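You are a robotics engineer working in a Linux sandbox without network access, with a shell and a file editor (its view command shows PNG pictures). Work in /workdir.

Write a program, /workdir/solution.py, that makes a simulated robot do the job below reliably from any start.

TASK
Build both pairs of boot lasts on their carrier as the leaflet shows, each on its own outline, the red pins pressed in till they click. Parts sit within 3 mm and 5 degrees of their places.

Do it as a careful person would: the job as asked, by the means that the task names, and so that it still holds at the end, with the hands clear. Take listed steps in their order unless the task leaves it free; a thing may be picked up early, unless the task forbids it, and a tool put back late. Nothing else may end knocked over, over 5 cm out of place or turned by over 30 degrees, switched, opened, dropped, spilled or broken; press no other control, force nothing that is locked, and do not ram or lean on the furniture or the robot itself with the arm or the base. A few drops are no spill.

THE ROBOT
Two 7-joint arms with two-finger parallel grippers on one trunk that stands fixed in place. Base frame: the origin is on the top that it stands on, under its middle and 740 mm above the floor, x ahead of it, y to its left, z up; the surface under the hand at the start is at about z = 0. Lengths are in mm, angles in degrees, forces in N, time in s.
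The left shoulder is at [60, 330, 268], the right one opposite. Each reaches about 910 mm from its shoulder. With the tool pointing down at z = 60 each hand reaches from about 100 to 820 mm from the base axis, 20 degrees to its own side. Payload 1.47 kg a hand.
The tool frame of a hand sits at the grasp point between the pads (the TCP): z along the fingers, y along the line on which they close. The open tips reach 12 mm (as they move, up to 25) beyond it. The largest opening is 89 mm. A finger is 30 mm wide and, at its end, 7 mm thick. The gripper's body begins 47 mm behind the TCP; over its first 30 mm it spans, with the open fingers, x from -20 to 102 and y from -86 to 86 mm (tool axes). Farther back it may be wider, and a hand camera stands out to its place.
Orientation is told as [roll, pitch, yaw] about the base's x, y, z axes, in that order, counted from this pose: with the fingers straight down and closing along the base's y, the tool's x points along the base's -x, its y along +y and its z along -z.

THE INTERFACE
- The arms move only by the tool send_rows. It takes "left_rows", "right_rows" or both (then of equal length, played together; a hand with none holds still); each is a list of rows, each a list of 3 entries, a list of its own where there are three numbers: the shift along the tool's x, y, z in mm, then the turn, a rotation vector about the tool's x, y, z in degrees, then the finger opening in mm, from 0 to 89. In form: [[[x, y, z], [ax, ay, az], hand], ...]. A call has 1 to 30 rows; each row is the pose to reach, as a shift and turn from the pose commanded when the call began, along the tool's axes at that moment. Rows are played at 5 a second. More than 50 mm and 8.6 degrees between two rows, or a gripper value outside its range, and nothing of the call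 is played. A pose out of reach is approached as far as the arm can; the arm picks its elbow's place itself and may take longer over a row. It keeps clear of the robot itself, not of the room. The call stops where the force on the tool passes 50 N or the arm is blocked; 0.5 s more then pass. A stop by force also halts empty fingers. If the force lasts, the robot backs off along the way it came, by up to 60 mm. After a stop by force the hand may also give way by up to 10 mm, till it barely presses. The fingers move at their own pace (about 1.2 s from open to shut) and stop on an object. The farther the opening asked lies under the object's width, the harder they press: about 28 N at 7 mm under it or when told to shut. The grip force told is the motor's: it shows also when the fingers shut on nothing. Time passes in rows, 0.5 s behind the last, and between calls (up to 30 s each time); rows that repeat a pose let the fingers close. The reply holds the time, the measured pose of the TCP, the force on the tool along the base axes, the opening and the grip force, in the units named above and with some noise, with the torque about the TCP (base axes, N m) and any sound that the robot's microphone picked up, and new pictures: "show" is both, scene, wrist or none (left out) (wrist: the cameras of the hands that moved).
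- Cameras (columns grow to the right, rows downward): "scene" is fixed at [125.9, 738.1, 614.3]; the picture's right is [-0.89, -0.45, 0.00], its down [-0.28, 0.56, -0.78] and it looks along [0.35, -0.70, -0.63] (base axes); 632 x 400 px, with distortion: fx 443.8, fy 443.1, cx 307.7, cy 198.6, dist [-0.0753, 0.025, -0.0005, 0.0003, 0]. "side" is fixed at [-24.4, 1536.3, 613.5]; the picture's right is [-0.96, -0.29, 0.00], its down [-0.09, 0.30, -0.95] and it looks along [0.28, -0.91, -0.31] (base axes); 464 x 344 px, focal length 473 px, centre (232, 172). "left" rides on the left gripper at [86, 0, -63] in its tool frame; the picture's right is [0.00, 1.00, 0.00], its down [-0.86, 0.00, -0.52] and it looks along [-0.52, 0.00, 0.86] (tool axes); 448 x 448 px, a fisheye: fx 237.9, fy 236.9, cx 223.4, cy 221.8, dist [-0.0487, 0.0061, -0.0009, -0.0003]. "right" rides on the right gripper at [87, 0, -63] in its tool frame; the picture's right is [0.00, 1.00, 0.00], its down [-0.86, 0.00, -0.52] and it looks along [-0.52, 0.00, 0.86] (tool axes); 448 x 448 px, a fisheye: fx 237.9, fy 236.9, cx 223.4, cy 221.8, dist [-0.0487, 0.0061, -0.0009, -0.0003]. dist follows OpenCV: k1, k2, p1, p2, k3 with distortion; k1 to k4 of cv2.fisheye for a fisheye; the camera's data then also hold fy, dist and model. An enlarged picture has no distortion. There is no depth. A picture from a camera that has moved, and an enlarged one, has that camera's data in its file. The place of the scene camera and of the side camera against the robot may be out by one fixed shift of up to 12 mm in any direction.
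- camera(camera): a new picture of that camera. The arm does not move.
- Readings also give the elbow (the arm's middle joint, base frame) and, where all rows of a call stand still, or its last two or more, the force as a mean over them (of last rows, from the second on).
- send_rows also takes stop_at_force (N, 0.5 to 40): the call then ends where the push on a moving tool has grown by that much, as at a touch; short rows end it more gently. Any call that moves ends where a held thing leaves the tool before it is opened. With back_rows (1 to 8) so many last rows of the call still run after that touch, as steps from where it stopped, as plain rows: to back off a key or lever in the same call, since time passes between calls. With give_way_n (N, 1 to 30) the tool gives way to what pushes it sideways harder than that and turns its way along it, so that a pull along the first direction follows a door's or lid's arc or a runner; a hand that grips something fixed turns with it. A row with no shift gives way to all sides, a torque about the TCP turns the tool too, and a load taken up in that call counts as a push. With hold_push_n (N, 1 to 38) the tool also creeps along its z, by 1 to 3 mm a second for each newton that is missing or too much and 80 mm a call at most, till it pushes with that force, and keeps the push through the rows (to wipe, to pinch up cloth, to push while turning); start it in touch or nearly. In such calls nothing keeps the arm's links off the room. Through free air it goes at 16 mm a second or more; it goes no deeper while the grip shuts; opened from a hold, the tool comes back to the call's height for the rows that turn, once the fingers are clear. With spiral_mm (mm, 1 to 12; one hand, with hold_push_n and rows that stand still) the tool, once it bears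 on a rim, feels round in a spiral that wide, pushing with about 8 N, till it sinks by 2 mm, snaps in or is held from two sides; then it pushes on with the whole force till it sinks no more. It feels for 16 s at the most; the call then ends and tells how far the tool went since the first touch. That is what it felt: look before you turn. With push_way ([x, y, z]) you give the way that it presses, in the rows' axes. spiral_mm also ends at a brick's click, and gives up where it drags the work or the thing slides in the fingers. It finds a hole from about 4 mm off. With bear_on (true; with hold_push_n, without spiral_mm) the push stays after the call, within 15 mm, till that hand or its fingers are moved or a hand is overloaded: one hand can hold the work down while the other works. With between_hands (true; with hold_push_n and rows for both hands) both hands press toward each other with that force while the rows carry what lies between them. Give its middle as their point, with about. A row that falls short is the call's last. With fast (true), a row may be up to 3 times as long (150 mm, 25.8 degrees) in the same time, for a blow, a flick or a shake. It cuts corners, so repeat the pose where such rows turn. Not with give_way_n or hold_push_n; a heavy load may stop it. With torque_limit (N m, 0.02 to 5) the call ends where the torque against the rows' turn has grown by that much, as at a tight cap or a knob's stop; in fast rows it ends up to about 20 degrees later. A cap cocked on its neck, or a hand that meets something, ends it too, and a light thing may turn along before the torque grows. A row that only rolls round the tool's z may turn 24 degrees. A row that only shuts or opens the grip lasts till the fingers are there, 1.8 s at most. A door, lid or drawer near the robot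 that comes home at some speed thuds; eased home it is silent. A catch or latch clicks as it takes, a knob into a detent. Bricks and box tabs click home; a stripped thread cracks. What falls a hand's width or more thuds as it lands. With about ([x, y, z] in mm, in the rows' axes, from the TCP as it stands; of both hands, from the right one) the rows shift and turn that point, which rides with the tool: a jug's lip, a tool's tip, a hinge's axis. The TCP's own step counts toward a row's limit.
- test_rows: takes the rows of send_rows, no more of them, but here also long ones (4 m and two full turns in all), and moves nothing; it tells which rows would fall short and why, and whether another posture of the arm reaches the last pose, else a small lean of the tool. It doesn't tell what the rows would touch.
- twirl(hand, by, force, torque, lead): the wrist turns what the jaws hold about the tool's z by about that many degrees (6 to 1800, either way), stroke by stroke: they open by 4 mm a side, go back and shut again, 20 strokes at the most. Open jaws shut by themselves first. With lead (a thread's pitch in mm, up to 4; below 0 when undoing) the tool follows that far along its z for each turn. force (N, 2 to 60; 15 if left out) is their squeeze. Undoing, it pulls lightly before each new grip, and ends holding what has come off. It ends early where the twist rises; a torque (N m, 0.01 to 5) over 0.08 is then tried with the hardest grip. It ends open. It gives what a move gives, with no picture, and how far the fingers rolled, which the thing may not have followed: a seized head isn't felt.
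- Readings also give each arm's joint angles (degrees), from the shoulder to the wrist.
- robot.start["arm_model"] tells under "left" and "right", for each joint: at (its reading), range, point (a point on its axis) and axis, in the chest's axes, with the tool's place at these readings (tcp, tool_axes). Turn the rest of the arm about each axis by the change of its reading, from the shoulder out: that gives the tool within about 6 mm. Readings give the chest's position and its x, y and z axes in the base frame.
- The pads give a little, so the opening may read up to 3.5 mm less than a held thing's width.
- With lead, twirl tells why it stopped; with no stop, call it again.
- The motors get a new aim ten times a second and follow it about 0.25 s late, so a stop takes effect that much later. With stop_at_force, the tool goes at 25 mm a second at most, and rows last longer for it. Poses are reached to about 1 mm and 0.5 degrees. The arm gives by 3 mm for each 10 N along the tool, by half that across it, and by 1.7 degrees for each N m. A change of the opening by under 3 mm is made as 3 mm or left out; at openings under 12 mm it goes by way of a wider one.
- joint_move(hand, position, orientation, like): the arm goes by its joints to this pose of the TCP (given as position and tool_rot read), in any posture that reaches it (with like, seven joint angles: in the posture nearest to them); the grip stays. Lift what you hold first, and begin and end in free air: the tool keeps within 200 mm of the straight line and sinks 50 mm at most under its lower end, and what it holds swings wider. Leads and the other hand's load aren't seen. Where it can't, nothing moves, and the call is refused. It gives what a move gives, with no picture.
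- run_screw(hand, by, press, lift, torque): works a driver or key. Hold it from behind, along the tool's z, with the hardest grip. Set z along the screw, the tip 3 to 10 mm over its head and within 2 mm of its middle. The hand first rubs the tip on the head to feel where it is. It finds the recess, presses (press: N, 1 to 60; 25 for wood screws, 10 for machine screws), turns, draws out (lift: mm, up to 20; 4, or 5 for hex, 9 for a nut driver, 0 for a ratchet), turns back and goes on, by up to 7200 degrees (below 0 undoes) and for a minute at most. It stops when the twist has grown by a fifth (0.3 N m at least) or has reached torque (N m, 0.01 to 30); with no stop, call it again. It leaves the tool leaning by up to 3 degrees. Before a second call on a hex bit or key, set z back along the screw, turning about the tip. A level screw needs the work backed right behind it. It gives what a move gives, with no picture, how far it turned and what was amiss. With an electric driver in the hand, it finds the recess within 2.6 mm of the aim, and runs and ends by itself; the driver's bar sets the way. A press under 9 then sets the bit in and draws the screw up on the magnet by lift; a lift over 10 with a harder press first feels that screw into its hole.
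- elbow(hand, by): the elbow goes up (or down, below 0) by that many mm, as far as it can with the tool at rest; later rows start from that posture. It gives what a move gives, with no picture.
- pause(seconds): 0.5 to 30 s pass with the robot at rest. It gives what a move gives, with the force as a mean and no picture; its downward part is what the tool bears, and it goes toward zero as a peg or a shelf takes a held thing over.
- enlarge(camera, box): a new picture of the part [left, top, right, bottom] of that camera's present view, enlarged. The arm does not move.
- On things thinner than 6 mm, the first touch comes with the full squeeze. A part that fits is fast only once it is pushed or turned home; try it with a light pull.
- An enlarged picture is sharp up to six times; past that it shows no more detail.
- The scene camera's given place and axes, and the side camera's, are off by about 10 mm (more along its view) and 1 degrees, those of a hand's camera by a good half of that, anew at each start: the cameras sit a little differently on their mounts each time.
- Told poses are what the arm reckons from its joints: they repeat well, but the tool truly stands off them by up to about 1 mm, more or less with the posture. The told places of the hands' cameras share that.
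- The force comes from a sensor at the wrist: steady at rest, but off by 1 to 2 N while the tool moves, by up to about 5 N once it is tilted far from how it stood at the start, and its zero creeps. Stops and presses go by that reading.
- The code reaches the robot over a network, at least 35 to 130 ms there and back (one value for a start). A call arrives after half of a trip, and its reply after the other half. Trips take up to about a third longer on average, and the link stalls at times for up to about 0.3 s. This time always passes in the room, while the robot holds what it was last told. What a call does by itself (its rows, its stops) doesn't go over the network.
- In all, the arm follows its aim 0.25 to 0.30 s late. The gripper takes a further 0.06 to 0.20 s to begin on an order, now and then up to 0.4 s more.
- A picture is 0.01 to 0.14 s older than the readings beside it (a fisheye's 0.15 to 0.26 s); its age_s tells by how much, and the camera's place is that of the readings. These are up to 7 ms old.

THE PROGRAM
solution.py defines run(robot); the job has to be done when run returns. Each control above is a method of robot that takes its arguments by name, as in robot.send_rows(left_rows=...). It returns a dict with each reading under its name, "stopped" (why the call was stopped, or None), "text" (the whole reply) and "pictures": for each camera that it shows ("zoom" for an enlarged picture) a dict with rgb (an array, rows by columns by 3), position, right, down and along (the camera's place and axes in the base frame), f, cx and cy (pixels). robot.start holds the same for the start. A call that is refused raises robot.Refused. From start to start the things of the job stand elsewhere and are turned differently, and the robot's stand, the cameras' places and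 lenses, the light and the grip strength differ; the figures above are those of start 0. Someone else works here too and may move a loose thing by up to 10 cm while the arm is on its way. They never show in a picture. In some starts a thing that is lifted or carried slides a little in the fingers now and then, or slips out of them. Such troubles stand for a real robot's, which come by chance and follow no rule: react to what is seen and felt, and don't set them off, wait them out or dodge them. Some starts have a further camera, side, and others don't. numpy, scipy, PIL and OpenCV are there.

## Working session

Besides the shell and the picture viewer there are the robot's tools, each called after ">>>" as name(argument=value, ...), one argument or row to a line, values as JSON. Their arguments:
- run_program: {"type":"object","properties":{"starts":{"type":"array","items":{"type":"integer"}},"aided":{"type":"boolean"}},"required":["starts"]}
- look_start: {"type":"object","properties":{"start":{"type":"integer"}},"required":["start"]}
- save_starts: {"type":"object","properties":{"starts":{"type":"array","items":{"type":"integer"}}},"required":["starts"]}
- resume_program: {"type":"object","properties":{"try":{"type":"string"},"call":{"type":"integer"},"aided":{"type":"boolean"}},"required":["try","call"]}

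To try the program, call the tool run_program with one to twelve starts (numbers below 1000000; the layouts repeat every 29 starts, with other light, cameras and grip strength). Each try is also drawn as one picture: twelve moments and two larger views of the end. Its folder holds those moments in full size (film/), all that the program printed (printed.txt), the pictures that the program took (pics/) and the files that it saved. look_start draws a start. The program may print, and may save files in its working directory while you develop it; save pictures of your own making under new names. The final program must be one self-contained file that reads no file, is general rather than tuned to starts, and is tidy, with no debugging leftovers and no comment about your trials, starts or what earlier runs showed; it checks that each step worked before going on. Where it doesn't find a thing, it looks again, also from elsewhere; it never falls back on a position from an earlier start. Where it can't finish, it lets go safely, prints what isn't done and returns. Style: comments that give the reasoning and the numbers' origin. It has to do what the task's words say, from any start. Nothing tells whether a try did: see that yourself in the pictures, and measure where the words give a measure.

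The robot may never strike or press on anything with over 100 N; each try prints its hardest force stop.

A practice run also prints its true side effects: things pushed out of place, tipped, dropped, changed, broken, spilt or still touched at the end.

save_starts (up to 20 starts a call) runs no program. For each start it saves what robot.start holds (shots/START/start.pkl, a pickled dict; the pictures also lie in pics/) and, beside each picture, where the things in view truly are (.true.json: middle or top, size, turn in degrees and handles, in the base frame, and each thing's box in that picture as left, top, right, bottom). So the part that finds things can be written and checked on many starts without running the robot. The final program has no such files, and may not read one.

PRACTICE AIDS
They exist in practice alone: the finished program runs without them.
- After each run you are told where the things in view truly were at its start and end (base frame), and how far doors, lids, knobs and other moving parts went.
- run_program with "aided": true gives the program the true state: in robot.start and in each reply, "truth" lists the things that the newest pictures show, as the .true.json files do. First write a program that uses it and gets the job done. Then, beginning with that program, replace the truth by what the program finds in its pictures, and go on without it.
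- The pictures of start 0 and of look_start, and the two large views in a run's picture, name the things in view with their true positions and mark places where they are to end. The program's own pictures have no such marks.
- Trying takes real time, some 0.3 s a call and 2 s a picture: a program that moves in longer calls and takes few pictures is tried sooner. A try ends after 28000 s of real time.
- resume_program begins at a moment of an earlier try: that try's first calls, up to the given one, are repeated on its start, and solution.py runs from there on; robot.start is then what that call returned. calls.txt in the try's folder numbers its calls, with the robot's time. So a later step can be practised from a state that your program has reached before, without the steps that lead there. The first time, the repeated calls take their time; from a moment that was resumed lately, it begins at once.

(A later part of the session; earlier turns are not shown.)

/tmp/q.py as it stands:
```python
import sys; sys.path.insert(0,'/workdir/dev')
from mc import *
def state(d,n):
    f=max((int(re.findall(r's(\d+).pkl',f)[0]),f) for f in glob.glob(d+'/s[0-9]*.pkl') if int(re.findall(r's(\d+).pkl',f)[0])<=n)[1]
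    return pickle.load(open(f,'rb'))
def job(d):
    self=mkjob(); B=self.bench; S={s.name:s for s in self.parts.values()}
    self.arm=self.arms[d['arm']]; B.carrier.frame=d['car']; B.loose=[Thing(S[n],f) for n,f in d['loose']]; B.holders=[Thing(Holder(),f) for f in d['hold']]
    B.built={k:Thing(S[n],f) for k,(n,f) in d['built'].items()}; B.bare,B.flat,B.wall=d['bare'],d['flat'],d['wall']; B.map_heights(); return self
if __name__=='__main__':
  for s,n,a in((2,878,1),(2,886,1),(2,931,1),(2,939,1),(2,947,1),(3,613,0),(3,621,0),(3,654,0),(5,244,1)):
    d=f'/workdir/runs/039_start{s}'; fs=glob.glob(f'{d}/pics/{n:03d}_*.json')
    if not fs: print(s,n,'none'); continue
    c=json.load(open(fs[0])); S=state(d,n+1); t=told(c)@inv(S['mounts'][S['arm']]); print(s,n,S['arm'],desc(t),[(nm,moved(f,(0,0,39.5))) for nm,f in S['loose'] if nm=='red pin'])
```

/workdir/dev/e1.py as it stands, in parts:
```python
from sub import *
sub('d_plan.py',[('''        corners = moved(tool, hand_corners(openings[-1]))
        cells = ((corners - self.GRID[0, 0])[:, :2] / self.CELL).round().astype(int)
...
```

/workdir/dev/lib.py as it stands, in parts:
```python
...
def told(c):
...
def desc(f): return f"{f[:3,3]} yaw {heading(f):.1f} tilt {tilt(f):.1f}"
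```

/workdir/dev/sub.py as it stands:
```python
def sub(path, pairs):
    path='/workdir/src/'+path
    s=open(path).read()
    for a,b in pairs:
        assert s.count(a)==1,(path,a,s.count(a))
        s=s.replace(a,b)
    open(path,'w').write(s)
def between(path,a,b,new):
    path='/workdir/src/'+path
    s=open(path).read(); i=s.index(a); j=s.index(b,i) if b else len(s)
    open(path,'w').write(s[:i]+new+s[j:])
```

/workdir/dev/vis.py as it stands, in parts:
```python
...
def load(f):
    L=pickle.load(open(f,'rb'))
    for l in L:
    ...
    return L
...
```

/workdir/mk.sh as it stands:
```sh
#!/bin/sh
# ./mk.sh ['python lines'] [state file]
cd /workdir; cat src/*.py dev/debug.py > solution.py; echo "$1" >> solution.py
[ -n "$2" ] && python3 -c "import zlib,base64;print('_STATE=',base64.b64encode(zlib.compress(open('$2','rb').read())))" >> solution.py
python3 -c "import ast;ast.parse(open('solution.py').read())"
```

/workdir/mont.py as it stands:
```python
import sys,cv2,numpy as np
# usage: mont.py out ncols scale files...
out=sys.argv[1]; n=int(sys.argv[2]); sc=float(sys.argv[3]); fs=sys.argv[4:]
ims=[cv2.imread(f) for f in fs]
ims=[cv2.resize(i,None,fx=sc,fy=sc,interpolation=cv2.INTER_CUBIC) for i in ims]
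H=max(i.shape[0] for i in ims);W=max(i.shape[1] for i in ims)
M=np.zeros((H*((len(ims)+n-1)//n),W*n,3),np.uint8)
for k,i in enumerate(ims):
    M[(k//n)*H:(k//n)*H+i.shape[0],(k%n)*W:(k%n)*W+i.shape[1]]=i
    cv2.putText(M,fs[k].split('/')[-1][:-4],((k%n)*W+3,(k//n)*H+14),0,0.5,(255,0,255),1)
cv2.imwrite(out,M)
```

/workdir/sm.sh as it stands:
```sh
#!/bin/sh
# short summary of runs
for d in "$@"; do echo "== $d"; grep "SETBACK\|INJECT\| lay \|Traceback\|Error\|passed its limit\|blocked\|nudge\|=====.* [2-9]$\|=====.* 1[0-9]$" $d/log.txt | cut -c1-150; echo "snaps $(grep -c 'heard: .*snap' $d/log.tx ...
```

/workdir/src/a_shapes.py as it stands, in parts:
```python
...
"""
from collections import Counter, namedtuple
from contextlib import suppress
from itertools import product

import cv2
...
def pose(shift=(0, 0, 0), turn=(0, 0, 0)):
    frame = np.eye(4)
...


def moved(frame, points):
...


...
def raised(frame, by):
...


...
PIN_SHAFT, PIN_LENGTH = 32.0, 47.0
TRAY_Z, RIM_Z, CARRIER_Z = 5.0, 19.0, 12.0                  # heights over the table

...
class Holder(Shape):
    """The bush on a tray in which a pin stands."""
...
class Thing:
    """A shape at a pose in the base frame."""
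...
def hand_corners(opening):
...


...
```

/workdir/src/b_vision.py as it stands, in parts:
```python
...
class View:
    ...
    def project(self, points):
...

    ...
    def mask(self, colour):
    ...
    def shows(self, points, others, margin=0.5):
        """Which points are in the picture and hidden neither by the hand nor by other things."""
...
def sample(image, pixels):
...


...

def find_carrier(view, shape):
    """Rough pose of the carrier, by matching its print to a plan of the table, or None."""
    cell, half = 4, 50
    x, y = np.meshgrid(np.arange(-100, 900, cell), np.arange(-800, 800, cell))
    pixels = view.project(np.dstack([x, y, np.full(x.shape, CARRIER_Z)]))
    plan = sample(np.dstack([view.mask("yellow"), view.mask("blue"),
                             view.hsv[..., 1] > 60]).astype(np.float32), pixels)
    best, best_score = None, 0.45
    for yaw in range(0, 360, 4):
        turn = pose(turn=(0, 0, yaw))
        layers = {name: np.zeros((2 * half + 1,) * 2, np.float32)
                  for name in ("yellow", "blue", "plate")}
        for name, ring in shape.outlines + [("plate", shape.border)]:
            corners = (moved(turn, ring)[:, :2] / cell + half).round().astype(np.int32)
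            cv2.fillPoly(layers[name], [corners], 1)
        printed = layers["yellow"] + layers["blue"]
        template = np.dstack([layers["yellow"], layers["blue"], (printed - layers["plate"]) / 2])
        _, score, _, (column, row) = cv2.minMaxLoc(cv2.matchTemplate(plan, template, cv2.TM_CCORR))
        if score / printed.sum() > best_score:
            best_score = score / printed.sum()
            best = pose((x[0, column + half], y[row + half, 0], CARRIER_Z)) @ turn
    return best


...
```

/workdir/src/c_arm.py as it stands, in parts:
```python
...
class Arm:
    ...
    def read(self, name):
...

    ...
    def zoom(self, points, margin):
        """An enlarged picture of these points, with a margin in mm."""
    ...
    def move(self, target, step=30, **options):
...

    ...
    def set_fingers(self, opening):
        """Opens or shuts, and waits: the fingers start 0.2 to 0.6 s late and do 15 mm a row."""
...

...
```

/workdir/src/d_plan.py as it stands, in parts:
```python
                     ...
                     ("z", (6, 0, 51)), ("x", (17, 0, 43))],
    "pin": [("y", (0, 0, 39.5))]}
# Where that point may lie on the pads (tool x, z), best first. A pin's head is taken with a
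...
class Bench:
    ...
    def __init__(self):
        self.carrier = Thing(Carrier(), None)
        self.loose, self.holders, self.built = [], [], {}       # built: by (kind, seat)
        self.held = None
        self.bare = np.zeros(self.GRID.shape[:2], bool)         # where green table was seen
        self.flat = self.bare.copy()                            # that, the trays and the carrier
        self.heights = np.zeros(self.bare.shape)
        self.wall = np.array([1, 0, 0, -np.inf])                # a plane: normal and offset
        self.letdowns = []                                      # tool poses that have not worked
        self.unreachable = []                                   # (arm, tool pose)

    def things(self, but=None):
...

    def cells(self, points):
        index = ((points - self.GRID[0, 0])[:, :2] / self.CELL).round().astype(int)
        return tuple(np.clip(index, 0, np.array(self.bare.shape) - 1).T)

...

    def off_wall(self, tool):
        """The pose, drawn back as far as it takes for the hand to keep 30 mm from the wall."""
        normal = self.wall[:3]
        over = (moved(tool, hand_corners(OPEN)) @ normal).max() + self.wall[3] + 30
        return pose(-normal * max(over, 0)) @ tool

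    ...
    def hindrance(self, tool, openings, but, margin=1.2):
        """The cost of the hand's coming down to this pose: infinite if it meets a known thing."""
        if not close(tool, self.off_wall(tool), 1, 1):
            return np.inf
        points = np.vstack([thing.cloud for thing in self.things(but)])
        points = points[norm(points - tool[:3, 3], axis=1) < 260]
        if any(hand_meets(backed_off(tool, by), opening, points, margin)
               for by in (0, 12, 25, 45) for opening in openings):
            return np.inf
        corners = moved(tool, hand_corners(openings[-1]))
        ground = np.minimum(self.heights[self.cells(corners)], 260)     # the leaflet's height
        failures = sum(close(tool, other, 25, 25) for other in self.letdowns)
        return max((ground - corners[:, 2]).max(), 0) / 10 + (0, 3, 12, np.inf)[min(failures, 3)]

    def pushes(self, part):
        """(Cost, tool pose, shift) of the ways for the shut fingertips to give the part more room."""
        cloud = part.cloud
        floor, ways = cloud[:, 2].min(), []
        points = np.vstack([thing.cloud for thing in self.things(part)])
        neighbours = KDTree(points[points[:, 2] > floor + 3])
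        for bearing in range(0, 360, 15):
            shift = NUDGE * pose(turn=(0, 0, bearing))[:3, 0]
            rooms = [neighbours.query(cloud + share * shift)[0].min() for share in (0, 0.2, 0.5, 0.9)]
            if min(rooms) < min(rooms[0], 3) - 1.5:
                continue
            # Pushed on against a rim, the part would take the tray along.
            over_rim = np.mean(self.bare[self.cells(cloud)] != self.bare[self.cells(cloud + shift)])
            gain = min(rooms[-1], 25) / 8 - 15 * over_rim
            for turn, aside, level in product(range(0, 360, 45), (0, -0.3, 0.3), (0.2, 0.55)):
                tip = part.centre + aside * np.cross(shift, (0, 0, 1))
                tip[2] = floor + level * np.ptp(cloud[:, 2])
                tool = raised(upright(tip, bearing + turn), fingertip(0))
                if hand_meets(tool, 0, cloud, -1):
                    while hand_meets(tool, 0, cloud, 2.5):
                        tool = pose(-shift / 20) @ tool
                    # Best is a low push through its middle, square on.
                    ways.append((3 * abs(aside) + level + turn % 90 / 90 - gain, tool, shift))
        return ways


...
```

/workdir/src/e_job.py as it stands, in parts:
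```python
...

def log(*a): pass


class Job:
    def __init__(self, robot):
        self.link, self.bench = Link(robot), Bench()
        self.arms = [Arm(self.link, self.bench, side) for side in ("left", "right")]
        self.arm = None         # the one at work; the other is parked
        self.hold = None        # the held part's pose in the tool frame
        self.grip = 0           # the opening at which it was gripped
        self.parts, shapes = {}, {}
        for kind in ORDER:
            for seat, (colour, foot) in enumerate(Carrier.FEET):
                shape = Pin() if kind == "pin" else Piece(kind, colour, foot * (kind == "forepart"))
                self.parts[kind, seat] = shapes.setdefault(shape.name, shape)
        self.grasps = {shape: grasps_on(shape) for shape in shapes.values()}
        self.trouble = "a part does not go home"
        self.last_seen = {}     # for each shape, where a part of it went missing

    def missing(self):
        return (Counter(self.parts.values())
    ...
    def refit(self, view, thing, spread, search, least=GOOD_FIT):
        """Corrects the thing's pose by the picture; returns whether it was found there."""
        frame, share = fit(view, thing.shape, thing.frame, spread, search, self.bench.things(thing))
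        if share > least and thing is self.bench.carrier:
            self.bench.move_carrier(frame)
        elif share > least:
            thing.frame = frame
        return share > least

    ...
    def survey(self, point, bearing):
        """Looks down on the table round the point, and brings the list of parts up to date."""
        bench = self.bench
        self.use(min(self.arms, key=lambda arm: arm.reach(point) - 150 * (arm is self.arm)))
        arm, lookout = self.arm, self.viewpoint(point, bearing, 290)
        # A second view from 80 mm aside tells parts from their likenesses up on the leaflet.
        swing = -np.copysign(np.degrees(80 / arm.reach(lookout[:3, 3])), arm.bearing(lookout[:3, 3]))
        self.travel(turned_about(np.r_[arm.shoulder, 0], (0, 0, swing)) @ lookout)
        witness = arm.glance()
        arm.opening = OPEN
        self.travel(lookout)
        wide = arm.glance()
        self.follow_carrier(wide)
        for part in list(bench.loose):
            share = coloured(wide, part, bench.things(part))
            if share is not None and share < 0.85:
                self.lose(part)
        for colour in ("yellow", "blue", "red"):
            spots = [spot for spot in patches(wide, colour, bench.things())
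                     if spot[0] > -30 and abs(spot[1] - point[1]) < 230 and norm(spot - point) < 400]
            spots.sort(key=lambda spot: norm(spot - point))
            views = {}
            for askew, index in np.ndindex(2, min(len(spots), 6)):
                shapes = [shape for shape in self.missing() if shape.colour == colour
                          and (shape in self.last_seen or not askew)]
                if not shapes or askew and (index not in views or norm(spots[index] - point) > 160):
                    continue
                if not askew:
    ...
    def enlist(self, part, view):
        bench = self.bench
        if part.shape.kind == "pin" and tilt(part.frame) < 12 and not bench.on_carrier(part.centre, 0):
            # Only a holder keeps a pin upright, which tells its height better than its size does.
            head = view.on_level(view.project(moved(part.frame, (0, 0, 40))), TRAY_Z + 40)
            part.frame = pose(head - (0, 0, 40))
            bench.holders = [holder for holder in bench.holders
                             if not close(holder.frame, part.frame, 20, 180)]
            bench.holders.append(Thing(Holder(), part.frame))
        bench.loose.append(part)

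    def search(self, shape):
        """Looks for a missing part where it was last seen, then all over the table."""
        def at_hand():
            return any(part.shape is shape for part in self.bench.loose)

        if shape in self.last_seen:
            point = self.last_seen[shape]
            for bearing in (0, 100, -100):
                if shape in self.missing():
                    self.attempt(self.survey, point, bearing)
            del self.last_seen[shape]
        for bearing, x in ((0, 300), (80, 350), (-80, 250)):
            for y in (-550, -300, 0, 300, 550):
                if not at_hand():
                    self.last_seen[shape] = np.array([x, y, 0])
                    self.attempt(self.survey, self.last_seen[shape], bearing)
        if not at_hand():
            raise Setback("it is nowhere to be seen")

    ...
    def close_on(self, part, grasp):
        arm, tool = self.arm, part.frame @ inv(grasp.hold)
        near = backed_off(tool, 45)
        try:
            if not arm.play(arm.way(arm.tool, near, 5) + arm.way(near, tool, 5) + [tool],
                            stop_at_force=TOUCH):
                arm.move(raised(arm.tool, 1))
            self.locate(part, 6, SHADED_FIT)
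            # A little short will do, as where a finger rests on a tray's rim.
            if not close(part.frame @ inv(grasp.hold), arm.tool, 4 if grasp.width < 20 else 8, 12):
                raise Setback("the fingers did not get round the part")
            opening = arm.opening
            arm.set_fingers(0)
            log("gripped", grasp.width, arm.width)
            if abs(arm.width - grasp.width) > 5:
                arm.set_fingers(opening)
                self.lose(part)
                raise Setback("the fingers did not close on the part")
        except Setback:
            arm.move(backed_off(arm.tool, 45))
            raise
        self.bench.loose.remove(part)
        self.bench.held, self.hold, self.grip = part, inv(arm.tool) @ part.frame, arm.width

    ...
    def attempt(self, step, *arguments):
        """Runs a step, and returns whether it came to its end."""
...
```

View /tmp/m.png

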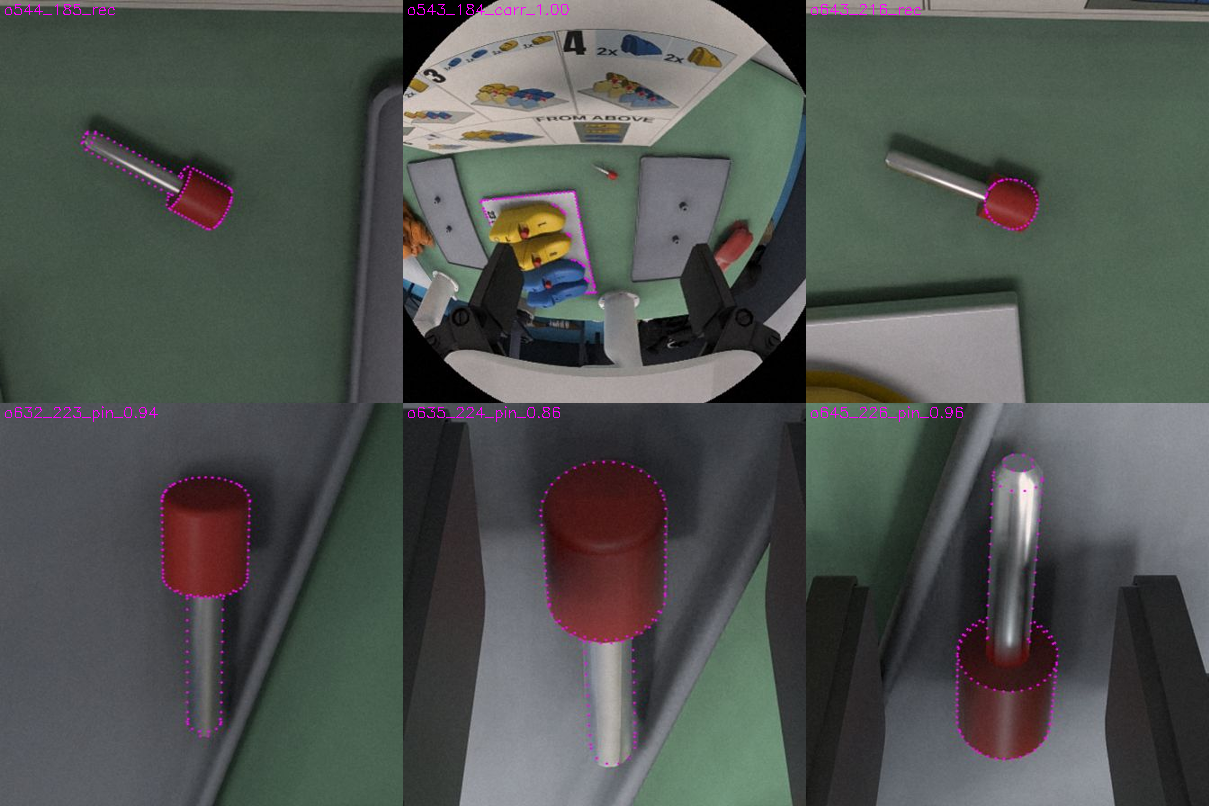

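```bash
cd /workdir/dev && rm /tmp/m.png; python3 - <<'E'
from sub import *
sub('d_plan.py',[
('''    "pin": [("y", (0, 0, 39.5))]}''','''    "pin": [("y", (0, 0, 39.5)), ("z", (0, 0, 23.5))]}      # by its ends if it lies along a rim'''),
('''        self.wall = np.array''','''        self.rims = np.empty((0, 3))                            # points of those near a fallen pin
        self.wall = np.array'''),
('''    def cells(self''','''    def obstacles(self, but):
        return np.vstack([self.rims] + [thing.cloud for thing in self.things(but)])

    def cells(self'''),
('''    def off_wall(self''','''    def map_rims(self, view, centre):
        """A tray's rim, 4 mm thick, stands where the table's green ends at its foot or its top."""
        foot = np.moveaxis(np.mgrid[-50:51:2, -50:51:2, 0:1], 0, -1)[:, :, 0] + centre * (1, 1, 0)
        top = foot + (0, 0, RIM_Z)
        table = sum(sample(view.mask("green"), view.project(level)) for level in (foot, top)) > 0
        rims = top[binary_dilation(binary_opening(table), iterations=2)
                   & binary_opening(~table, iterations=5)]      # a pin is narrower than a tray
        rims = rims[view.shows(rims, self.things())]
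        self.rims = np.vstack([rims * (1, 1, share) for share in (0.5, 0.75, 1)])

    def off_wall(self'''),
('''        points = np.vstack([thing.cloud for thing in self.things(but)])
        points = points[norm''','''        points = self.obstacles(but)
        points = points[norm'''),
('''        points = np.vstack([thing.cloud for thing in self.things(part)])
''','''        points = self.obstacles(part)
''')])
sub('e_job.py',[("if spot[0] > -30 and abs","if spot[0] > -120 and abs"),
('''            bench.holders.append(Thing(Holder(), part.frame))
''','''            bench.holders.append(Thing(Holder(), part.frame))
        elif part.shape.kind == "pin":
            bench.map_rims(view, part.centre)
'''),
('''            thing.frame = frame
        return share''','''            thing.frame = unsunk(view, thing.shape, frame)
        return share'''),
('''        bench = self.bench
        if part.shape.kind == "pin" and tilt''','''        bench, part.frame = self.bench, unsunk(view, part.shape, part.frame)
        if part.shape.kind == "pin" and tilt''')])
sub('b_vision.py',[('''def find_carrier(''','''def unsunk(view, shape, frame):
    """What seems to lie under the table's top is in truth that much nearer to the camera."""
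    way, depth = view.eye - moved(frame, shape.centre), -moved(frame, shape.painted)[:, 2].min()
    return pose(way / way[2] * max(depth, 0)) @ frame


def find_carrier(''')])
E
python3 /tmp/r.py
```

```text
041_start4 401 [ 598.14 -275.89    6.87] yaw 23.7 tilt 89.8 135 74.5 ('right', 7, 14, (0.0, np.float64(31.946725773284438))) 2
041_start2 320 [ 399.52 -422.04   50.67] yaw -178.5 tilt 179.4 0 82.5 ('right', 60, 14, (0.0, np.float64(31.946725773284438))) 2
041_start2 372 [ 391.2  -425.1    50.56] yaw 179.2 tilt 179.2 0 83.3 ('left', 60, 14, (0.0, np.float64(31.946725773284438))) 2
041_start2 403 [489.08  10.84   6.15] yaw 89.3 tilt 88.5 0 57.0 ('right', 51, 14, (0.0, np.float64(31.787308542170912))) 8
041_start2 446 [260.48 112.6    8.87] yaw 9.2 tilt 90.2 252 60.5 ('right', 45, 14, (0.0, np.float64(31.787308542170912))) 5
041_start2 509 [156.9  122.62  10.05] yaw 178.2 tilt 93.8 246 75.5 ('left', 8, 47, (0.0, np.float64(65.00999999999999))) 5
```

View /tmp/m.png

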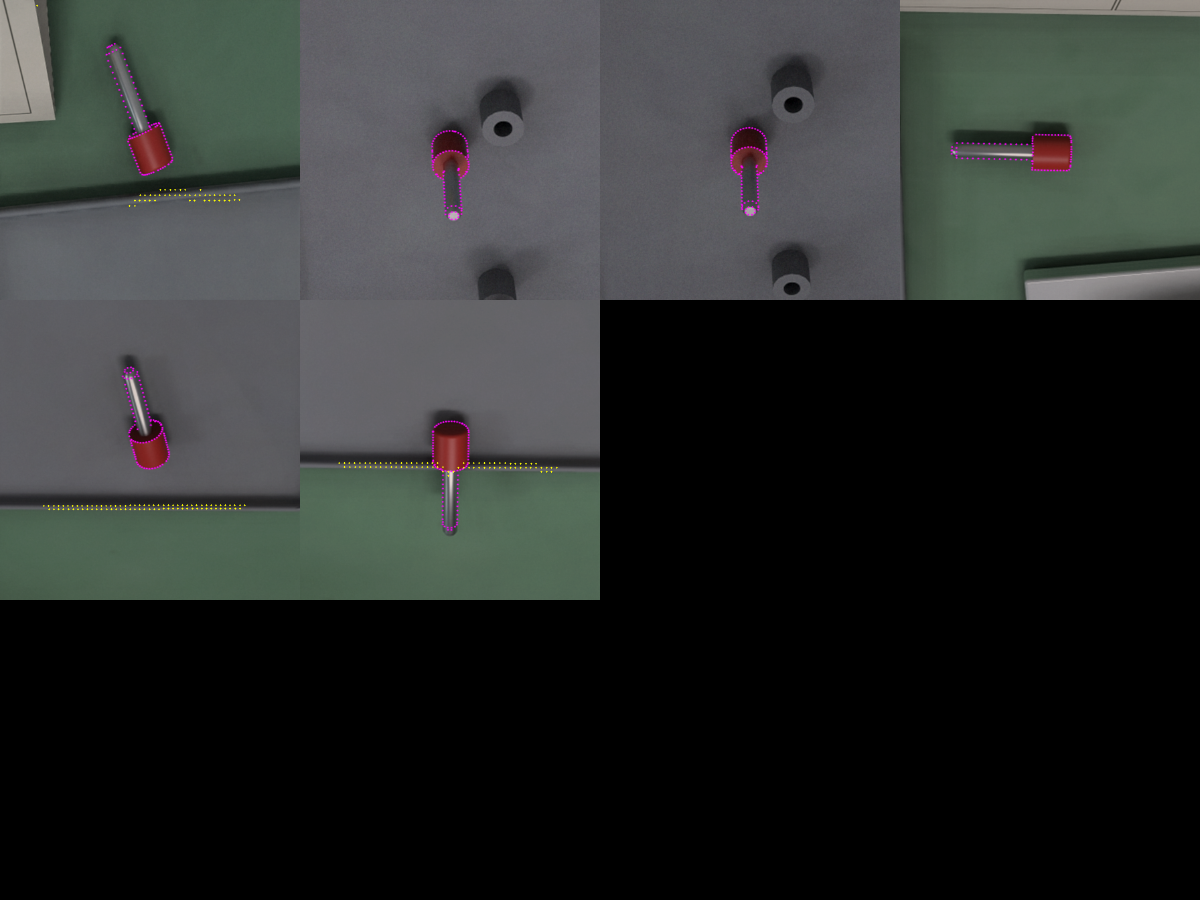

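```bash
cd /workdir/dev; python3 - <<'E'
exec(open('/tmp/q.py').read().split("if __name__")[0])
d='/workdir/runs/041_start4'; st=pickle.load(open('/workdir/shots/4/start.pkl','rb'))
tool=pose(st['left_position'],Rotation.from_euler('xyz',st['left_tool_rot'],degrees=True).as_rotvec(degrees=True))@pose(turn=(0,180,0))
M=inv(tool)@told(st['pictures']['left'])
for f in sorted(glob.glob(d+'/pics/[67]*zoom.json')):
    c=json.load(open(f)); t=told(c)@inv(M)
    if t[2,3]<60: print(f[-14:],desc(t),'tips',moved(t,hand_corners(32))[:,2].min().round(1))
E
```

```text
/668_zoom.json [516.53 253.39  39.16] yaw 109.9 tilt 126.9 tips 12.1
/675_zoom.json [515.83 253.21  39.25] yaw 109.1 tilt 127.3 tips 12.1
/682_zoom.json [514.86 252.15  39.35] yaw 109.1 tilt 126.9 tips 12.3
/691_zoom.json [519.23 250.52  37.76] yaw -70.9 tilt 179.7 tips 12.6
/701_zoom.json [522.69 236.22  36.67] yaw 111.3 tilt 179.7 tips 11.5
/709_zoom.json [520.06 240.68  41.54] yaw -70.4 tilt 148.9 tips 12.3
/716_zoom.json [521.66 243.32  41.6 ] yaw -70.7 tilt 149.8 tips 12.3
/724_zoom.json [518.07 250.06  38.02] yaw -70.5 tilt 179.6 tips 12.9
/732_zoom.json [522.37 235.61  36.64] yaw 111.3 tilt 179.6 tips 11.4
/740_zoom.json [520.9  241.34  41.85] yaw -70.8 tilt 149.5 tips 12.6
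/747_zoom.json [520.5  243.15  41.72] yaw -70.5 tilt 150.1 tips 12.5
```

```bash
cd /workdir/dev; python3 - <<'E'
from sub import *
sub('a_shapes.py',[("5.0, 19.0, 12.0","5.0, 11.0, 12.0")])
sub('d_plan.py',[('''        rims = rims[view.shows(rims, self.things())]
        self.rims = np.vstack([rims * (1, 1, share) for share in (0.5, 0.75, 1)])
''','''        self.rims = rims[view.shows(rims, self.things())]
''')])
sub('e_job.py',[('''                arm.move(raised(arm.tool, 1))
''','''                # A finger may have met a tray's rim, which it would miss if it were further in.
                arm.move(raised(arm.tool, 1))
                arm.set_fingers(grasp.width + 5)
                arm.move(tool, 1.5, stop_at_force=3)
'''),("# A little short will do, as where a finger rests on a tray's rim.","# A little short will do, as where a finger still rests on the rim.")])
E
python3 /tmp/r.py; cd ..; grep "=====" runs/041_start4/log.txt | tail -13 | head -3; ./mk.sh "_STOP=lambda kind,seat:kind=='instep block'" runs/041_start6/s237.pkl
```

```text
041_start4 401 [ 598.14 -275.89    6.87] yaw 23.7 tilt 89.8 45 59.8 ('right', 45, 14, (0.0, np.float64(31.787308542170912))) 2
041_start2 320 [ 399.52 -422.04   50.67] yaw -178.5 tilt 179.4 0 82.5 ('right', 60, 14, (0.0, np.float64(31.946725773284438))) 2
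041_start2 372 [ 391.2  -425.1    50.56] yaw 179.2 tilt 179.2 0 83.3 ('left', 60, 14, (0.0, np.float64(31.946725773284438))) 2
041_start2 403 [489.08  10.84   6.15] yaw 89.3 tilt 88.5 0 57.0 ('right', 51, 14, (0.0, np.float64(31.787308542170912))) 8
041_start2 446 [260.48 112.6    8.87] yaw 9.2 tilt 90.2 0 59.2 ('right', 60, 14, (0.0, np.float64(31.787308542170912))) 7
041_start2 509 [156.9  122.62  10.05] yaw 178.2 tilt 93.8 84 75.5 ('left', 8, 47, (0.0, np.float64(65.00999999999999))) 5
548 1039.7 ===== ('pin', 2) red pin 2
583 1095.3 ===== ('pin', 3) red pin 1
590 1111.8 ===== ('pin', 3) red pin 2
```

>>> resume_program(
  try="041_start6",
  call=237,
)

```text
start 6: the program ran to its end; ended at 643 s after 80 calls; force stops 0; side effects: none; picture: runs/044_start6/film.png
truly, at the start (base frame, mm): last carrier middle [372.0, -37.0, 14.0], turned -90.0 degrees; yellow heel piece middle [469.0, 288.0, 42.0], turned 3.0 degrees; yellow left forepart middle [226.0, -277.0, 25.0], turned 2.0 degrees; yellow instep block middle [369.0, 184.0, 27.0], turned 3.0 degrees; yellow heel piece middle [453.0, -278.0, 42.0], turned -3.0 degrees; yellow right forepart middle [242.0, 292.0, 25.0], turned -2.0 degrees; yellow instep block middle [351.0, -384.0, 27.0], turned -3.0 degrees; blue heel piece middle [466.0, 184.0, 42.0], turned 1.0 degrees; blue left forepart middle [233.0, -385.0, 26.0], turned 0.0 degrees; blue instep block middle [369.0, 291.0, 27.0], turned 1.0 degrees; blue heel piece middle [449.0, -383.0, 42.0], turned -4.0 degrees; blue right forepart middle [42.0, 191.0, 21.0], turned 102.0 degrees; blue instep block middle [352.0, -278.0, 27.0], turned -4.0 degrees; red lock pin middle [327.0, 238.0, 28.0], turned 90.0 degrees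; red lock pin middle [417.0, 238.0, 28.0], turned 90.0 degrees; red lock pin middle [310.0, -331.0, 28.0], turned 89.0 degrees
truly, at the end (base frame, mm): last carrier middle [372.0, -37.0, 14.0], turned -90.0 degrees; yellow heel piece middle [329.0, 83.0, 49.0], turned 1.0 degrees; yellow left forepart middle [399.0, 81.0, 32.0], turned -1.0 degrees; yellow instep block middle [369.0, 184.0, 27.0], turned 3.0 degrees; yellow heel piece middle [329.0, 3.0, 49.0], turned -1.0 degrees; yellow right forepart middle [399.0, 4.0, 32.0], turned 0.0 degrees; yellow instep block middle [351.0, -384.0, 27.0], turned -3.0 degrees; blue heel piece middle [325.0, -157.0, 49.0], turned -1.0 degrees; blue left forepart middle [406.0, -80.0, 33.0], turned 0.0 degrees; blue instep block middle [369.0, 291.0, 27.0], turned 1.0 degrees; blue heel piece middle [325.0, -77.0, 49.0], turned -1.0 degrees; blue right forepart middle [405.0, -155.0, 33.0], turned -1.0 degrees; blue instep block middle [352.0, -278.0, 27.0], turned -4.0 degrees; red lock pin middle [327.0, 238.0, 28.0], turned 90.0 degrees; red lock pin middle [417.0, 238.0, 28.0], turned 90.0 degrees; red lock pin middle [310.0, -331.0, 28.0], turned 89.0 degrees
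Not done: instep block of the yellow left last, instep block of the yellow right last, instep block of the blue left last, instep block of the blue right last, pin of the yellow left last, pin of the yellow right last, pin of the blue left last, pin of the blue right last. The last trouble: the part slipped out of the fingers.
real 169 calls 80 sim 642.9
```

```bash
cd /workdir; ./sm.sh runs/044_start6; sed -i 's/np.mgrid\[-50:51:2, -50:51:2, 0:1\]/np.mgrid[-70:71:2, -70:71:2, 0:1]/' src/d_plan.py; ./mk.sh "" runs/041_start4/s590.pkl
```

```text
== runs/044_start6
 26  516.8 SETBACK hover the part is out of reach
 28  518.9 SETBACK hover the part is out of reach
 30  521.4 SETBACK hover the part is out of reach
 33  529.1 SETBACK hover the part is out of reach
 35  531.3 SETBACK hover the part is out of reach
 47  569.2 SETBACK build the part slipped out of the fingers
 47  569.2 ===== ('forepart', 3) blue right forepart 2
snaps 0 in 1 sunk 1
```

>>> resume_program(
  try="041_start4",
  call=590,
)

```text
start 4: the program ran to its end; ended at 3115 s after 1451 calls; force stops 0; side effects: none; picture: runs/045_start4/film.png
truly, at the start (base frame, mm): last carrier middle [351.0, -52.0, 14.0], turned 18.0 degrees; yellow heel piece middle [482.0, 277.0, 42.0], turned 6.0 degrees; yellow left forepart middle [264.0, -283.0, 25.0], turned 8.0 degrees; yellow instep block middle [387.0, 168.0, 27.0], turned 6.0 degrees; yellow heel piece middle [489.0, -261.0, 42.0], turned 3.0 degrees; yellow right forepart middle [255.0, 270.0, 25.0], turned 1.0 degrees; yellow instep block middle [398.0, -377.0, 27.0], turned 3.0 degrees; blue heel piece middle [484.0, 172.0, 42.0], turned 4.0 degrees; blue left forepart middle [281.0, -389.0, 26.0], turned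 6.0 degrees; blue instep block middle [382.0, 274.0, 27.0], turned 4.0 degrees; blue heel piece middle [496.0, -366.0, 42.0], turned 2.0 degrees; blue right forepart middle [268.0, 164.0, 26.0], turned 0.0 degrees; blue instep block middle [389.0, -271.0, 27.0], turned 2.0 degrees; red lock pin middle [343.0, 220.0, 28.0], turned 93.0 degrees; red lock pin middle [433.0, 224.0, 28.0], turned 93.0 degrees; red lock pin middle [353.0, -328.0, 28.0], turned 95.0 degrees
truly, at the end (base frame, mm): last carrier middle [351.0, -52.0, 14.0], turned 18.0 degrees; yellow heel piece middle [327.0, -106.0, 49.0], turned 108.0 degrees; yellow left forepart middle [231.0, -65.0, 32.0], turned 108.0 degrees; yellow instep block middle [313.0, -64.0, 64.0], turned 108.0 degrees; yellow heel piece middle [251.0, -131.0, 49.0], turned 108.0 degrees; yellow right forepart middle [303.0, -40.0, 32.0], turned 108.0 degrees; yellow instep block middle [237.0, -89.0, 64.0], turned 108.0 degrees; blue heel piece middle [480.0, -58.0, 49.0], turned 108.0 degrees; blue left forepart middle [380.0, -7.0, 34.0], turned 109.0 degrees; blue instep block middle [467.0, -1.0, 34.0], turned 120.0 degrees; blue heel piece middle [404.0, -84.0, 49.0], turned 109.0 degrees; blue right forepart middle [538.0, 14.0, 18.0], turned 102.0 degrees; blue instep block middle [389.0, -39.0, 64.0], turned 108.0 degrees; red lock pin middle [641.0, 260.0, 7.0], turned 90.0 degrees; red lock pin middle [341.0, -46.0, 35.0], turned 98.0 degrees; red lock pin middle [353.0, -328.0, 28.0], turned 95.0 degrees
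Not done: instep block of the blue right last, pin of the blue right last. The last trouble: it is nowhere to be seen.
real 1850 calls 1451 sim 3115.2
```

```bash
cd /workdir; ./sm.sh runs/041_start4 | head -12 | cut -c1-110; head -12 runs/045_start4/log.txt | cut -c1-150; python3 mont.py /tmp/m.png 2 1 $(ls runs/045_start4/o*carr* | head -1) $(ls runs/041_start4/o59*carr* | head -1)
```

```text
== runs/041_start4
130  233.4 SETBACK build the part slipped out of the fingers
130  233.4 ===== ('heel piece', 3) blue heel piece 2
150  264.9 SETBACK build the robot refused: it found no way there; nothing moved
150  264.9 lay 12.40 [526.3 400.2  53.9]r[-177.5   45.6  -63.8] part [548.2 421.1  11.7]r[-6.9  0.  30. ]
155  280.9 ===== ('heel piece', 3) blue heel piece 3
254  488.4 SETBACK build the part slipped out of the fingers
254  488.4 ===== ('forepart', 3) blue right forepart 2
327  634.3 SETBACK build the part slipped out of the fingers
327  634.3 ===== ('instep block', 2) blue instep block 2
396  765.2 INJECT 7
396  765.2 SETBACK build injected
  2 1107.7 ===== ('pin', 3) red pin 1
  6 1117.8    fit carrier 0.94 [0.  0.2 0.2]r[-0.  -0.   0.1]
  7 1117.8 spot red 0 [350.  175.1  35. ] ('red pin', 0.9420289855072463) [293.9 187.1   9.1]r[-171.9  -89.8  -25. ]
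  7 1117.8 grasp 56.94 left [293.9 187.1   9.1]r[-171.9  -89.8  -25. ] tool [341.7 172.5  30.8]r[180.  -52.7 163.1] hold [13.  -0.  52.8]r[-180.    37
  8 1131.7    J left [70.7, 20.4, -64.0, 117.4, 33.4, 96.7, -166.3] [370.9, 170.1, 167.2] [0.3, 42.6, 21.7]
 11 1134.1    fit red pin 0.96 [ 1.2 -0.   2.4]r[ 0.1  0.6 -0. ]
 13 1140.4    fit red pin 0.92 [-0.8 -0.3  0. ]r[-0.   1.8 -0.1]
 14 1142.6 gripped 13.79 14.00
 15 1149.3    J left [17.6, -16.4, 11.1, 149.9, 29.1, 37.4, -72.4] [386.0, 112.1, 156.3] [-0.3, 18.6, 100.9]
 16 1156.0    J left [3.4, 4.3, 26.4, 129.3, 36.8, 42.5, 84.9] [446.2, 29.1, 157.2] [-0.2, -27.7, -98.0]
 18 1158.2    fit red pin 0.92 [ 3.3 -0.8 -0.3]r[ 0.6 -3.5  0. ]
 18 1158.2 hold [ 13.8   0.1 -51.3]r[  0.6 -38.9  -0.3] 14.00 0.92
```

View /tmp/m.png

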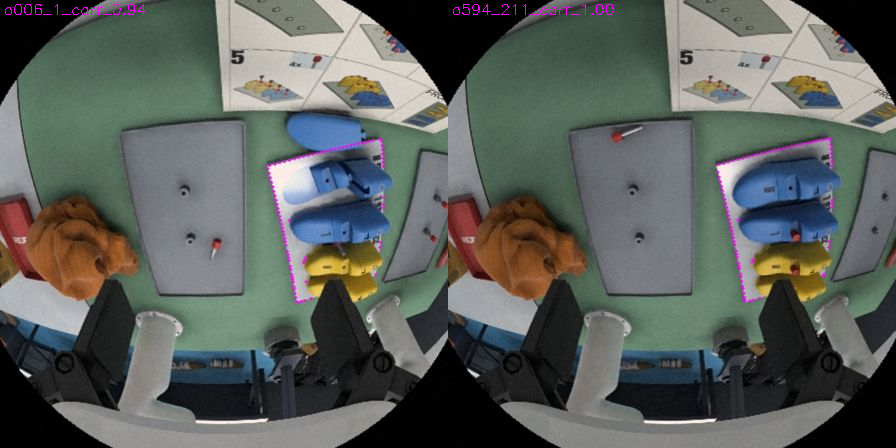

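```bash
cd /workdir/dev; python3 - <<'E'
from sub import *
sub('e_job.py',[('''        for bearing, x in ((0, 300), (80, 350), (-80, 250)):
            for y in (-550, -300, 0, 300, 550):
                if not at_hand():
                    self.last_seen[shape] = np.array([x, y, 0])
                    self.attempt(self.survey, self.last_seen[shape], bearing)
''','''        for _ in range(10):
            if not at_hand():
                self.last_seen[shape], bearing = next(self.rounds)
                self.attempt(self.survey, self.last_seen[shape], bearing)
'''),
('''        self.last_seen = {}     # for each shape, where a part of it went missing
''','''        self.last_seen = {}     # for each shape, where a part of it went missing
        self.rounds = rounds()
'''),
('''def log(*a): pass
''','''def log(*a): pass


def rounds():
    """(Place, bearing) of look after look across the table; no round is like the one before."""
    for lap in itertools.count():
        x, aside, bearing = np.sin(lap * np.array([2.4, 1, 1.7])) * 90
        for y in (-550, -300, 0, 300, 550):
            yield np.array([300 + x, y + aside, 0]), bearing
''')])
sub('a_shapes.py',[('from collections import','import itertools\nfrom collections import'),('from itertools import product\n','')])
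E
cd ..; sed -i 's/\([ (]\)product(/\1itertools.product(/' src/*.py; grep -n "product(" src/*.py; ./mk.sh "_DROP={'pin':2}; _SEED=2"
```

```text
src/d_plan.py:219:            for turn, aside, level in itertools.product(range(0, 360, 45), (0, -0.3, 0.3), (0.2, 0.55)):
src/e_job.py:260:            for x, z, swing in itertools.product((-8, 0, 8), range(-6, 19, 6), range(-45, 46, 15)):
src/e_job.py:490:            for (cost, tool), yaw in itertools.product(ways, range(0, 360, 30)):
src/e_job.py:603:        for height, search in itertools.product(range(0, int(ENTRY[kind]), 4), (1.5, 4)):
```

>>> run_program(
  starts=[5,7,8,9],
)

```text
start 5: the program ran to its end; ended at 1367 s after 747 calls; force stops 0; side effects: none; picture: runs/046_start5/film.png
truly, at the start (base frame, mm): last carrier middle [395.0, -18.0, 14.0], turned -83.0 degrees; yellow heel piece middle [452.0, 316.0, 42.0], turned 10.0 degrees; yellow left forepart middle [287.0, -269.0, 25.0], turned 4.0 degrees; yellow instep block middle [364.0, 201.0, 27.0], turned 10.0 degrees; yellow heel piece middle [514.0, -262.0, 42.0], turned -1.0 degrees; yellow right forepart middle [226.0, 292.0, 25.0], turned 5.0 degrees; yellow instep block middle [415.0, -372.0, 27.0], turned -1.0 degrees; blue heel piece middle [461.0, 213.0, 42.0], turned 8.0 degrees; blue left forepart middle [297.0, -376.0, 26.0], turned 2.0 degrees; blue instep block middle [351.0, 307.0, 27.0], turned 8.0 degrees; blue heel piece middle [513.0, -367.0, 42.0], turned -2.0 degrees; blue right forepart middle [246.0, 188.0, 26.0], turned 4.0 degrees; blue instep block middle [414.0, -266.0, 27.0], turned -2.0 degrees; red lock pin middle [317.0, 249.0, 28.0], turned 97.0 degrees; red lock pin middle [406.0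, 260.0, 28.0], turned 97.0 degrees; red lock pin middle [373.0, -320.0, 28.0], turned 91.0 degrees
truly, at the end (base frame, mm): last carrier middle [395.0, -18.0, 14.0], turned -83.0 degrees; yellow heel piece middle [337.0, 95.0, 49.0], turned 8.0 degrees; yellow left forepart middle [406.0, 104.0, 32.0], turned 8.0 degrees; yellow instep block middle [381.0, 102.0, 64.0], turned 8.0 degrees; yellow heel piece middle [347.0, 16.0, 49.0], turned 7.0 degrees; yellow right forepart middle [417.0, 26.0, 32.0], turned 7.0 degrees; yellow instep block middle [392.0, 21.0, 64.0], turned 7.0 degrees; blue heel piece middle [363.0, -143.0, 49.0], turned 7.0 degrees; blue left forepart middle [433.0, -56.0, 34.0], turned 7.0 degrees; blue instep block middle [410.0, -138.0, 64.0], turned 7.0 degrees; blue heel piece middle [354.0, -64.0, 49.0], turned 7.0 degrees; blue right forepart middle [442.0, -132.0, 34.0], turned 7.0 degrees; blue instep block middle [401.0, -58.0, 64.0], turned 7.0 degrees; red lock pin middle [389.0, 103.0, 52.0], turned 140.0 degrees; red lock pin middle [409.0, -57.0, 52.0], turned 108.0 degrees; red lock pin middle [419.0, -137.0, 54.0], turned 97.0 degrees
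solution.py:1568: UserWarning: Gimbal lock detected. Setting third angle to zero since it is not possible to uniquely determine all angles.
  log("grasp", cost, arm.side, part.frame, "tool", tool, "hold", grasp.hold, grasp.width)
real 1567 calls 747 sim 1367.1

start 7: the program ran to its end; ended at 1246 s after 649 calls; force stops 0; side effects: none; picture: runs/046_start7/film.png
truly, at the start (base frame, mm): last carrier middle [364.0, -217.0, 14.0], turned -104.0 degrees; yellow heel piece middle [537.0, 88.0, 42.0], turned -11.0 degrees; yellow left forepart middle [184.0, -401.0, 25.0], turned -11.0 degrees; yellow instep block middle [414.0, 12.0, 27.0], turned -11.0 degrees; yellow heel piece middle [404.0, -454.0, 42.0], turned -16.0 degrees; yellow right forepart middle [318.0, 147.0, 25.0], turned -16.0 degrees; yellow instep block middle [280.0, -534.0, 27.0], turned -16.0 degrees; blue heel piece middle [508.0, -12.0, 42.0], turned -13.0 degrees; blue left forepart middle [165.0, -507.0, 26.0], turned -13.0 degrees; blue instep block middle [440.0, 116.0, 27.0], turned -13.0 degrees; blue heel piece middle [376.0, -555.0, 42.0], turned -17.0 degrees; blue right forepart middle [299.0, 43.0, 26.0], turned -17.0 degrees; blue instep block middle [306.0, -431.0, 27.0], turned -17.0 degrees; red lock pin middle [387.0, 74.0, 28.0], turned 76.0 degrees; red lock pin middle [474.0, 52.0, 28.0], turned 76.0 degrees; red lock pin middle [253.0, -473.0, 28.0], turned 76.0 degrees
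truly, at the end (base frame, mm): last carrier middle [364.0, -217.0, 14.0], turned -104.0 degrees; yellow heel piece middle [333.0, -167.0, 49.0], turned -15.0 degrees; yellow left forepart middle [419.0, -108.0, 32.0], turned -14.0 degrees; yellow instep block middle [394.0, -101.0, 64.0], turned -14.0 degrees; yellow heel piece middle [352.0, -90.0, 49.0], turned -14.0 degrees; yellow right forepart middle [401.0, -184.0, 32.0], turned -15.0 degrees; yellow instep block middle [376.0, -179.0, 64.0], turned -15.0 degrees; blue heel piece middle [290.0, -322.0, 49.0], turned -14.0 degrees; blue left forepart middle [386.0, -266.0, 33.0], turned -14.0 degrees; blue instep block middle [336.0, -334.0, 64.0], turned -14.0 degrees; blue heel piece middle [309.0, -245.0, 49.0], turned -14.0 degrees; blue right forepart middle [368.0, -340.0, 34.0], turned -14.0 degrees; blue instep block middle [355.0, -256.0, 64.0], turned -14.0 degrees; red lock pin middle [384.0, -181.0, 52.0], turned 10.0 degrees; red lock pin middle [403.0, -103.0, 52.0], turned -151.0 degrees; red lock pin middle [363.0, -259.0, 52.0], turned 119.0 degrees
Not done: pin of the blue right last. The last trouble: the fingers cannot get at the part.
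real 1671 calls 649 sim 1245.7

start 8: the program ran to its end; ended at 1322 s after 721 calls; force stops 0; side effects: none; picture: runs/046_start8/film.png
truly, at the start (base frame, mm): last carrier middle [317.0, -29.0, 14.0], turned 11.0 degrees; yellow heel piece middle [465.0, 314.0, 42.0], turned 12.0 degrees; yellow left forepart middle [315.0, -280.0, 25.0], turned 12.0 degrees; yellow instep block middle [382.0, 196.0, 27.0], turned 12.0 degrees; yellow heel piece middle [539.0, -243.0, 42.0], turned 7.0 degrees; yellow right forepart middle [240.0, 281.0, 25.0], turned 7.0 degrees; yellow instep block middle [456.0, -365.0, 27.0], turned 7.0 degrees; blue heel piece middle [478.0, 211.0, 42.0], turned 10.0 degrees; blue left forepart middle [339.0, -385.0, 26.0], turned 10.0 degrees; blue instep block middle [365.0, 301.0, 27.0], turned 10.0 degrees; blue heel piece middle [552.0, -347.0, 42.0], turned 6.0 degrees; blue right forepart middle [264.0, 178.0, 26.0], turned 6.0 degrees; blue instep block middle [440.0, -260.0, 27.0], turned 6.0 degrees; red lock pin middle [332.0, 242.0, 28.0], turned 99.0 degrees; red lock pin middle [421.0, 256.0, 28.0], turned 99.0 degrees; red lock pin middle [407.0, -319.0, 28.0], turned 99.0 degrees
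truly, at the end (base frame, mm): last carrier middle [317.0, -29.0, 14.0], turned 11.0 degrees; yellow heel piece middle [286.0, -80.0, 49.0], turned 101.0 degrees; yellow left forepart middle [195.0, -27.0, 32.0], turned 101.0 degrees; yellow instep block middle [199.0, -52.0, 64.0], turned 101.0 degrees; yellow heel piece middle [207.0, -95.0, 49.0], turned 101.0 degrees; yellow right forepart middle [272.0, -11.0, 32.0], turned 101.0 degrees; yellow instep block middle [278.0, -36.0, 64.0], turned 101.0 degrees; blue heel piece middle [444.0, -52.0, 49.0], turned 101.0 degrees; blue left forepart middle [352.0, 11.0, 34.0], turned 101.0 degrees; blue instep block middle [435.0, -5.0, 64.0], turned 101.0 degrees; blue heel piece middle [366.0, -67.0, 49.0], turned 101.0 degrees; blue right forepart middle [426.0, 26.0, 34.0], turned 101.0 degrees; blue instep block middle [356.0, -21.0, 64.0], turned 101.0 degrees; red lock pin middle [354.0, -12.0, 52.0], turned 160.0 degrees; red lock pin middle [433.0, 3.0, 52.0], turned -88.0 degrees; red lock pin middle [276.0, -28.0, 52.0], turned -87.0 degrees
solution.py:1568: UserWarning: Gimbal lock detected. Setting third angle to zero since it is not possible to uniquely determine all angles.
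  log("grasp", cost, arm.side, part.frame, "tool", tool, "hold", grasp.hold, grasp.width)
real 1737 calls 721 sim 1322.1

start 9: the program ran to its end; ended at 1539 s after 776 calls; force stops 0; side effects: none; picture: runs/046_start9/film.png
truly, at the start (base frame, mm): last carrier middle [416.0, 34.0, 14.0], turned -80.0 degrees; yellow heel piece middle [453.0, 371.0, 42.0], turned 13.0 degrees; yellow left forepart middle [326.0, -248.0, 25.0], turned 14.0 degrees; yellow instep block middle [373.0, 251.0, 27.0], turned 13.0 degrees; yellow heel piece middle [548.0, -200.0, 42.0], turned 9.0 degrees; yellow right forepart middle [229.0, 334.0, 25.0], turned 8.0 degrees; yellow instep block middle [471.0, -326.0, 27.0], turned 9.0 degrees; blue heel piece middle [469.0, 268.0, 42.0], turned 11.0 degrees; blue left forepart middle [355.0, -351.0, 26.0], turned 12.0 degrees; blue instep block middle [354.0, 355.0, 27.0], turned 11.0 degrees; blue heel piece middle [566.0, -304.0, 42.0], turned 8.0 degrees; blue right forepart middle [256.0, 231.0, 26.0], turned 7.0 degrees; blue instep block middle [450.0, -222.0, 27.0], turned 8.0 degrees; red lock pin middle [323.0, 296.0, 28.0], turned 100.0 degrees; red lock pin middle [411.0, 312.0, 28.0], turned 100.0 degrees; red lock pin middle [420.0, -282.0, 28.0], turned 101.0 degrees
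truly, at the end (base frame, mm): last carrier middle [416.0, 34.0, 14.0], turned -80.0 degrees; yellow heel piece middle [352.0, 144.0, 49.0], turned 11.0 degrees; yellow left forepart middle [421.0, 156.0, 32.0], turned 11.0 degrees; yellow instep block middle [395.0, 152.0, 64.0], turned 11.0 degrees; yellow heel piece middle [366.0, 65.0, 49.0], turned 10.0 degrees; yellow right forepart middle [435.0, 79.0, 32.0], turned 10.0 degrees; yellow instep block middle [410.0, 73.0, 64.0], turned 10.0 degrees; blue heel piece middle [392.0, -93.0, 49.0], turned 10.0 degrees; blue left forepart middle [457.0, -2.0, 34.0], turned 10.0 degrees; blue instep block middle [438.0, -84.0, 64.0], turned 10.0 degrees; blue heel piece middle [378.0, -15.0, 49.0], turned 10.0 degrees; blue right forepart middle [471.0, -76.0, 34.0], turned 10.0 degrees; blue instep block middle [425.0, -6.0, 64.0], turned 10.0 degrees; red lock pin middle [150.0, 267.0, 7.0], turned 151.0 degrees; red lock pin middle [404.0, 154.0, 52.0], turned 96.0 degrees; red lock pin middle [418.0, 75.0, 52.0], turned 141.0 degrees
solution.py:1568: UserWarning: Gimbal lock detected. Setting third angle to zero since it is not possible to uniquely determine all angles.
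  log("grasp", cost, arm.side, part.frame, "tool", tool, "hold", grasp.hold, grasp.width)
Not done: pin of the blue right last. The last trouble: the part is out of reach.
real 1904 calls 776 sim 1539.1
```

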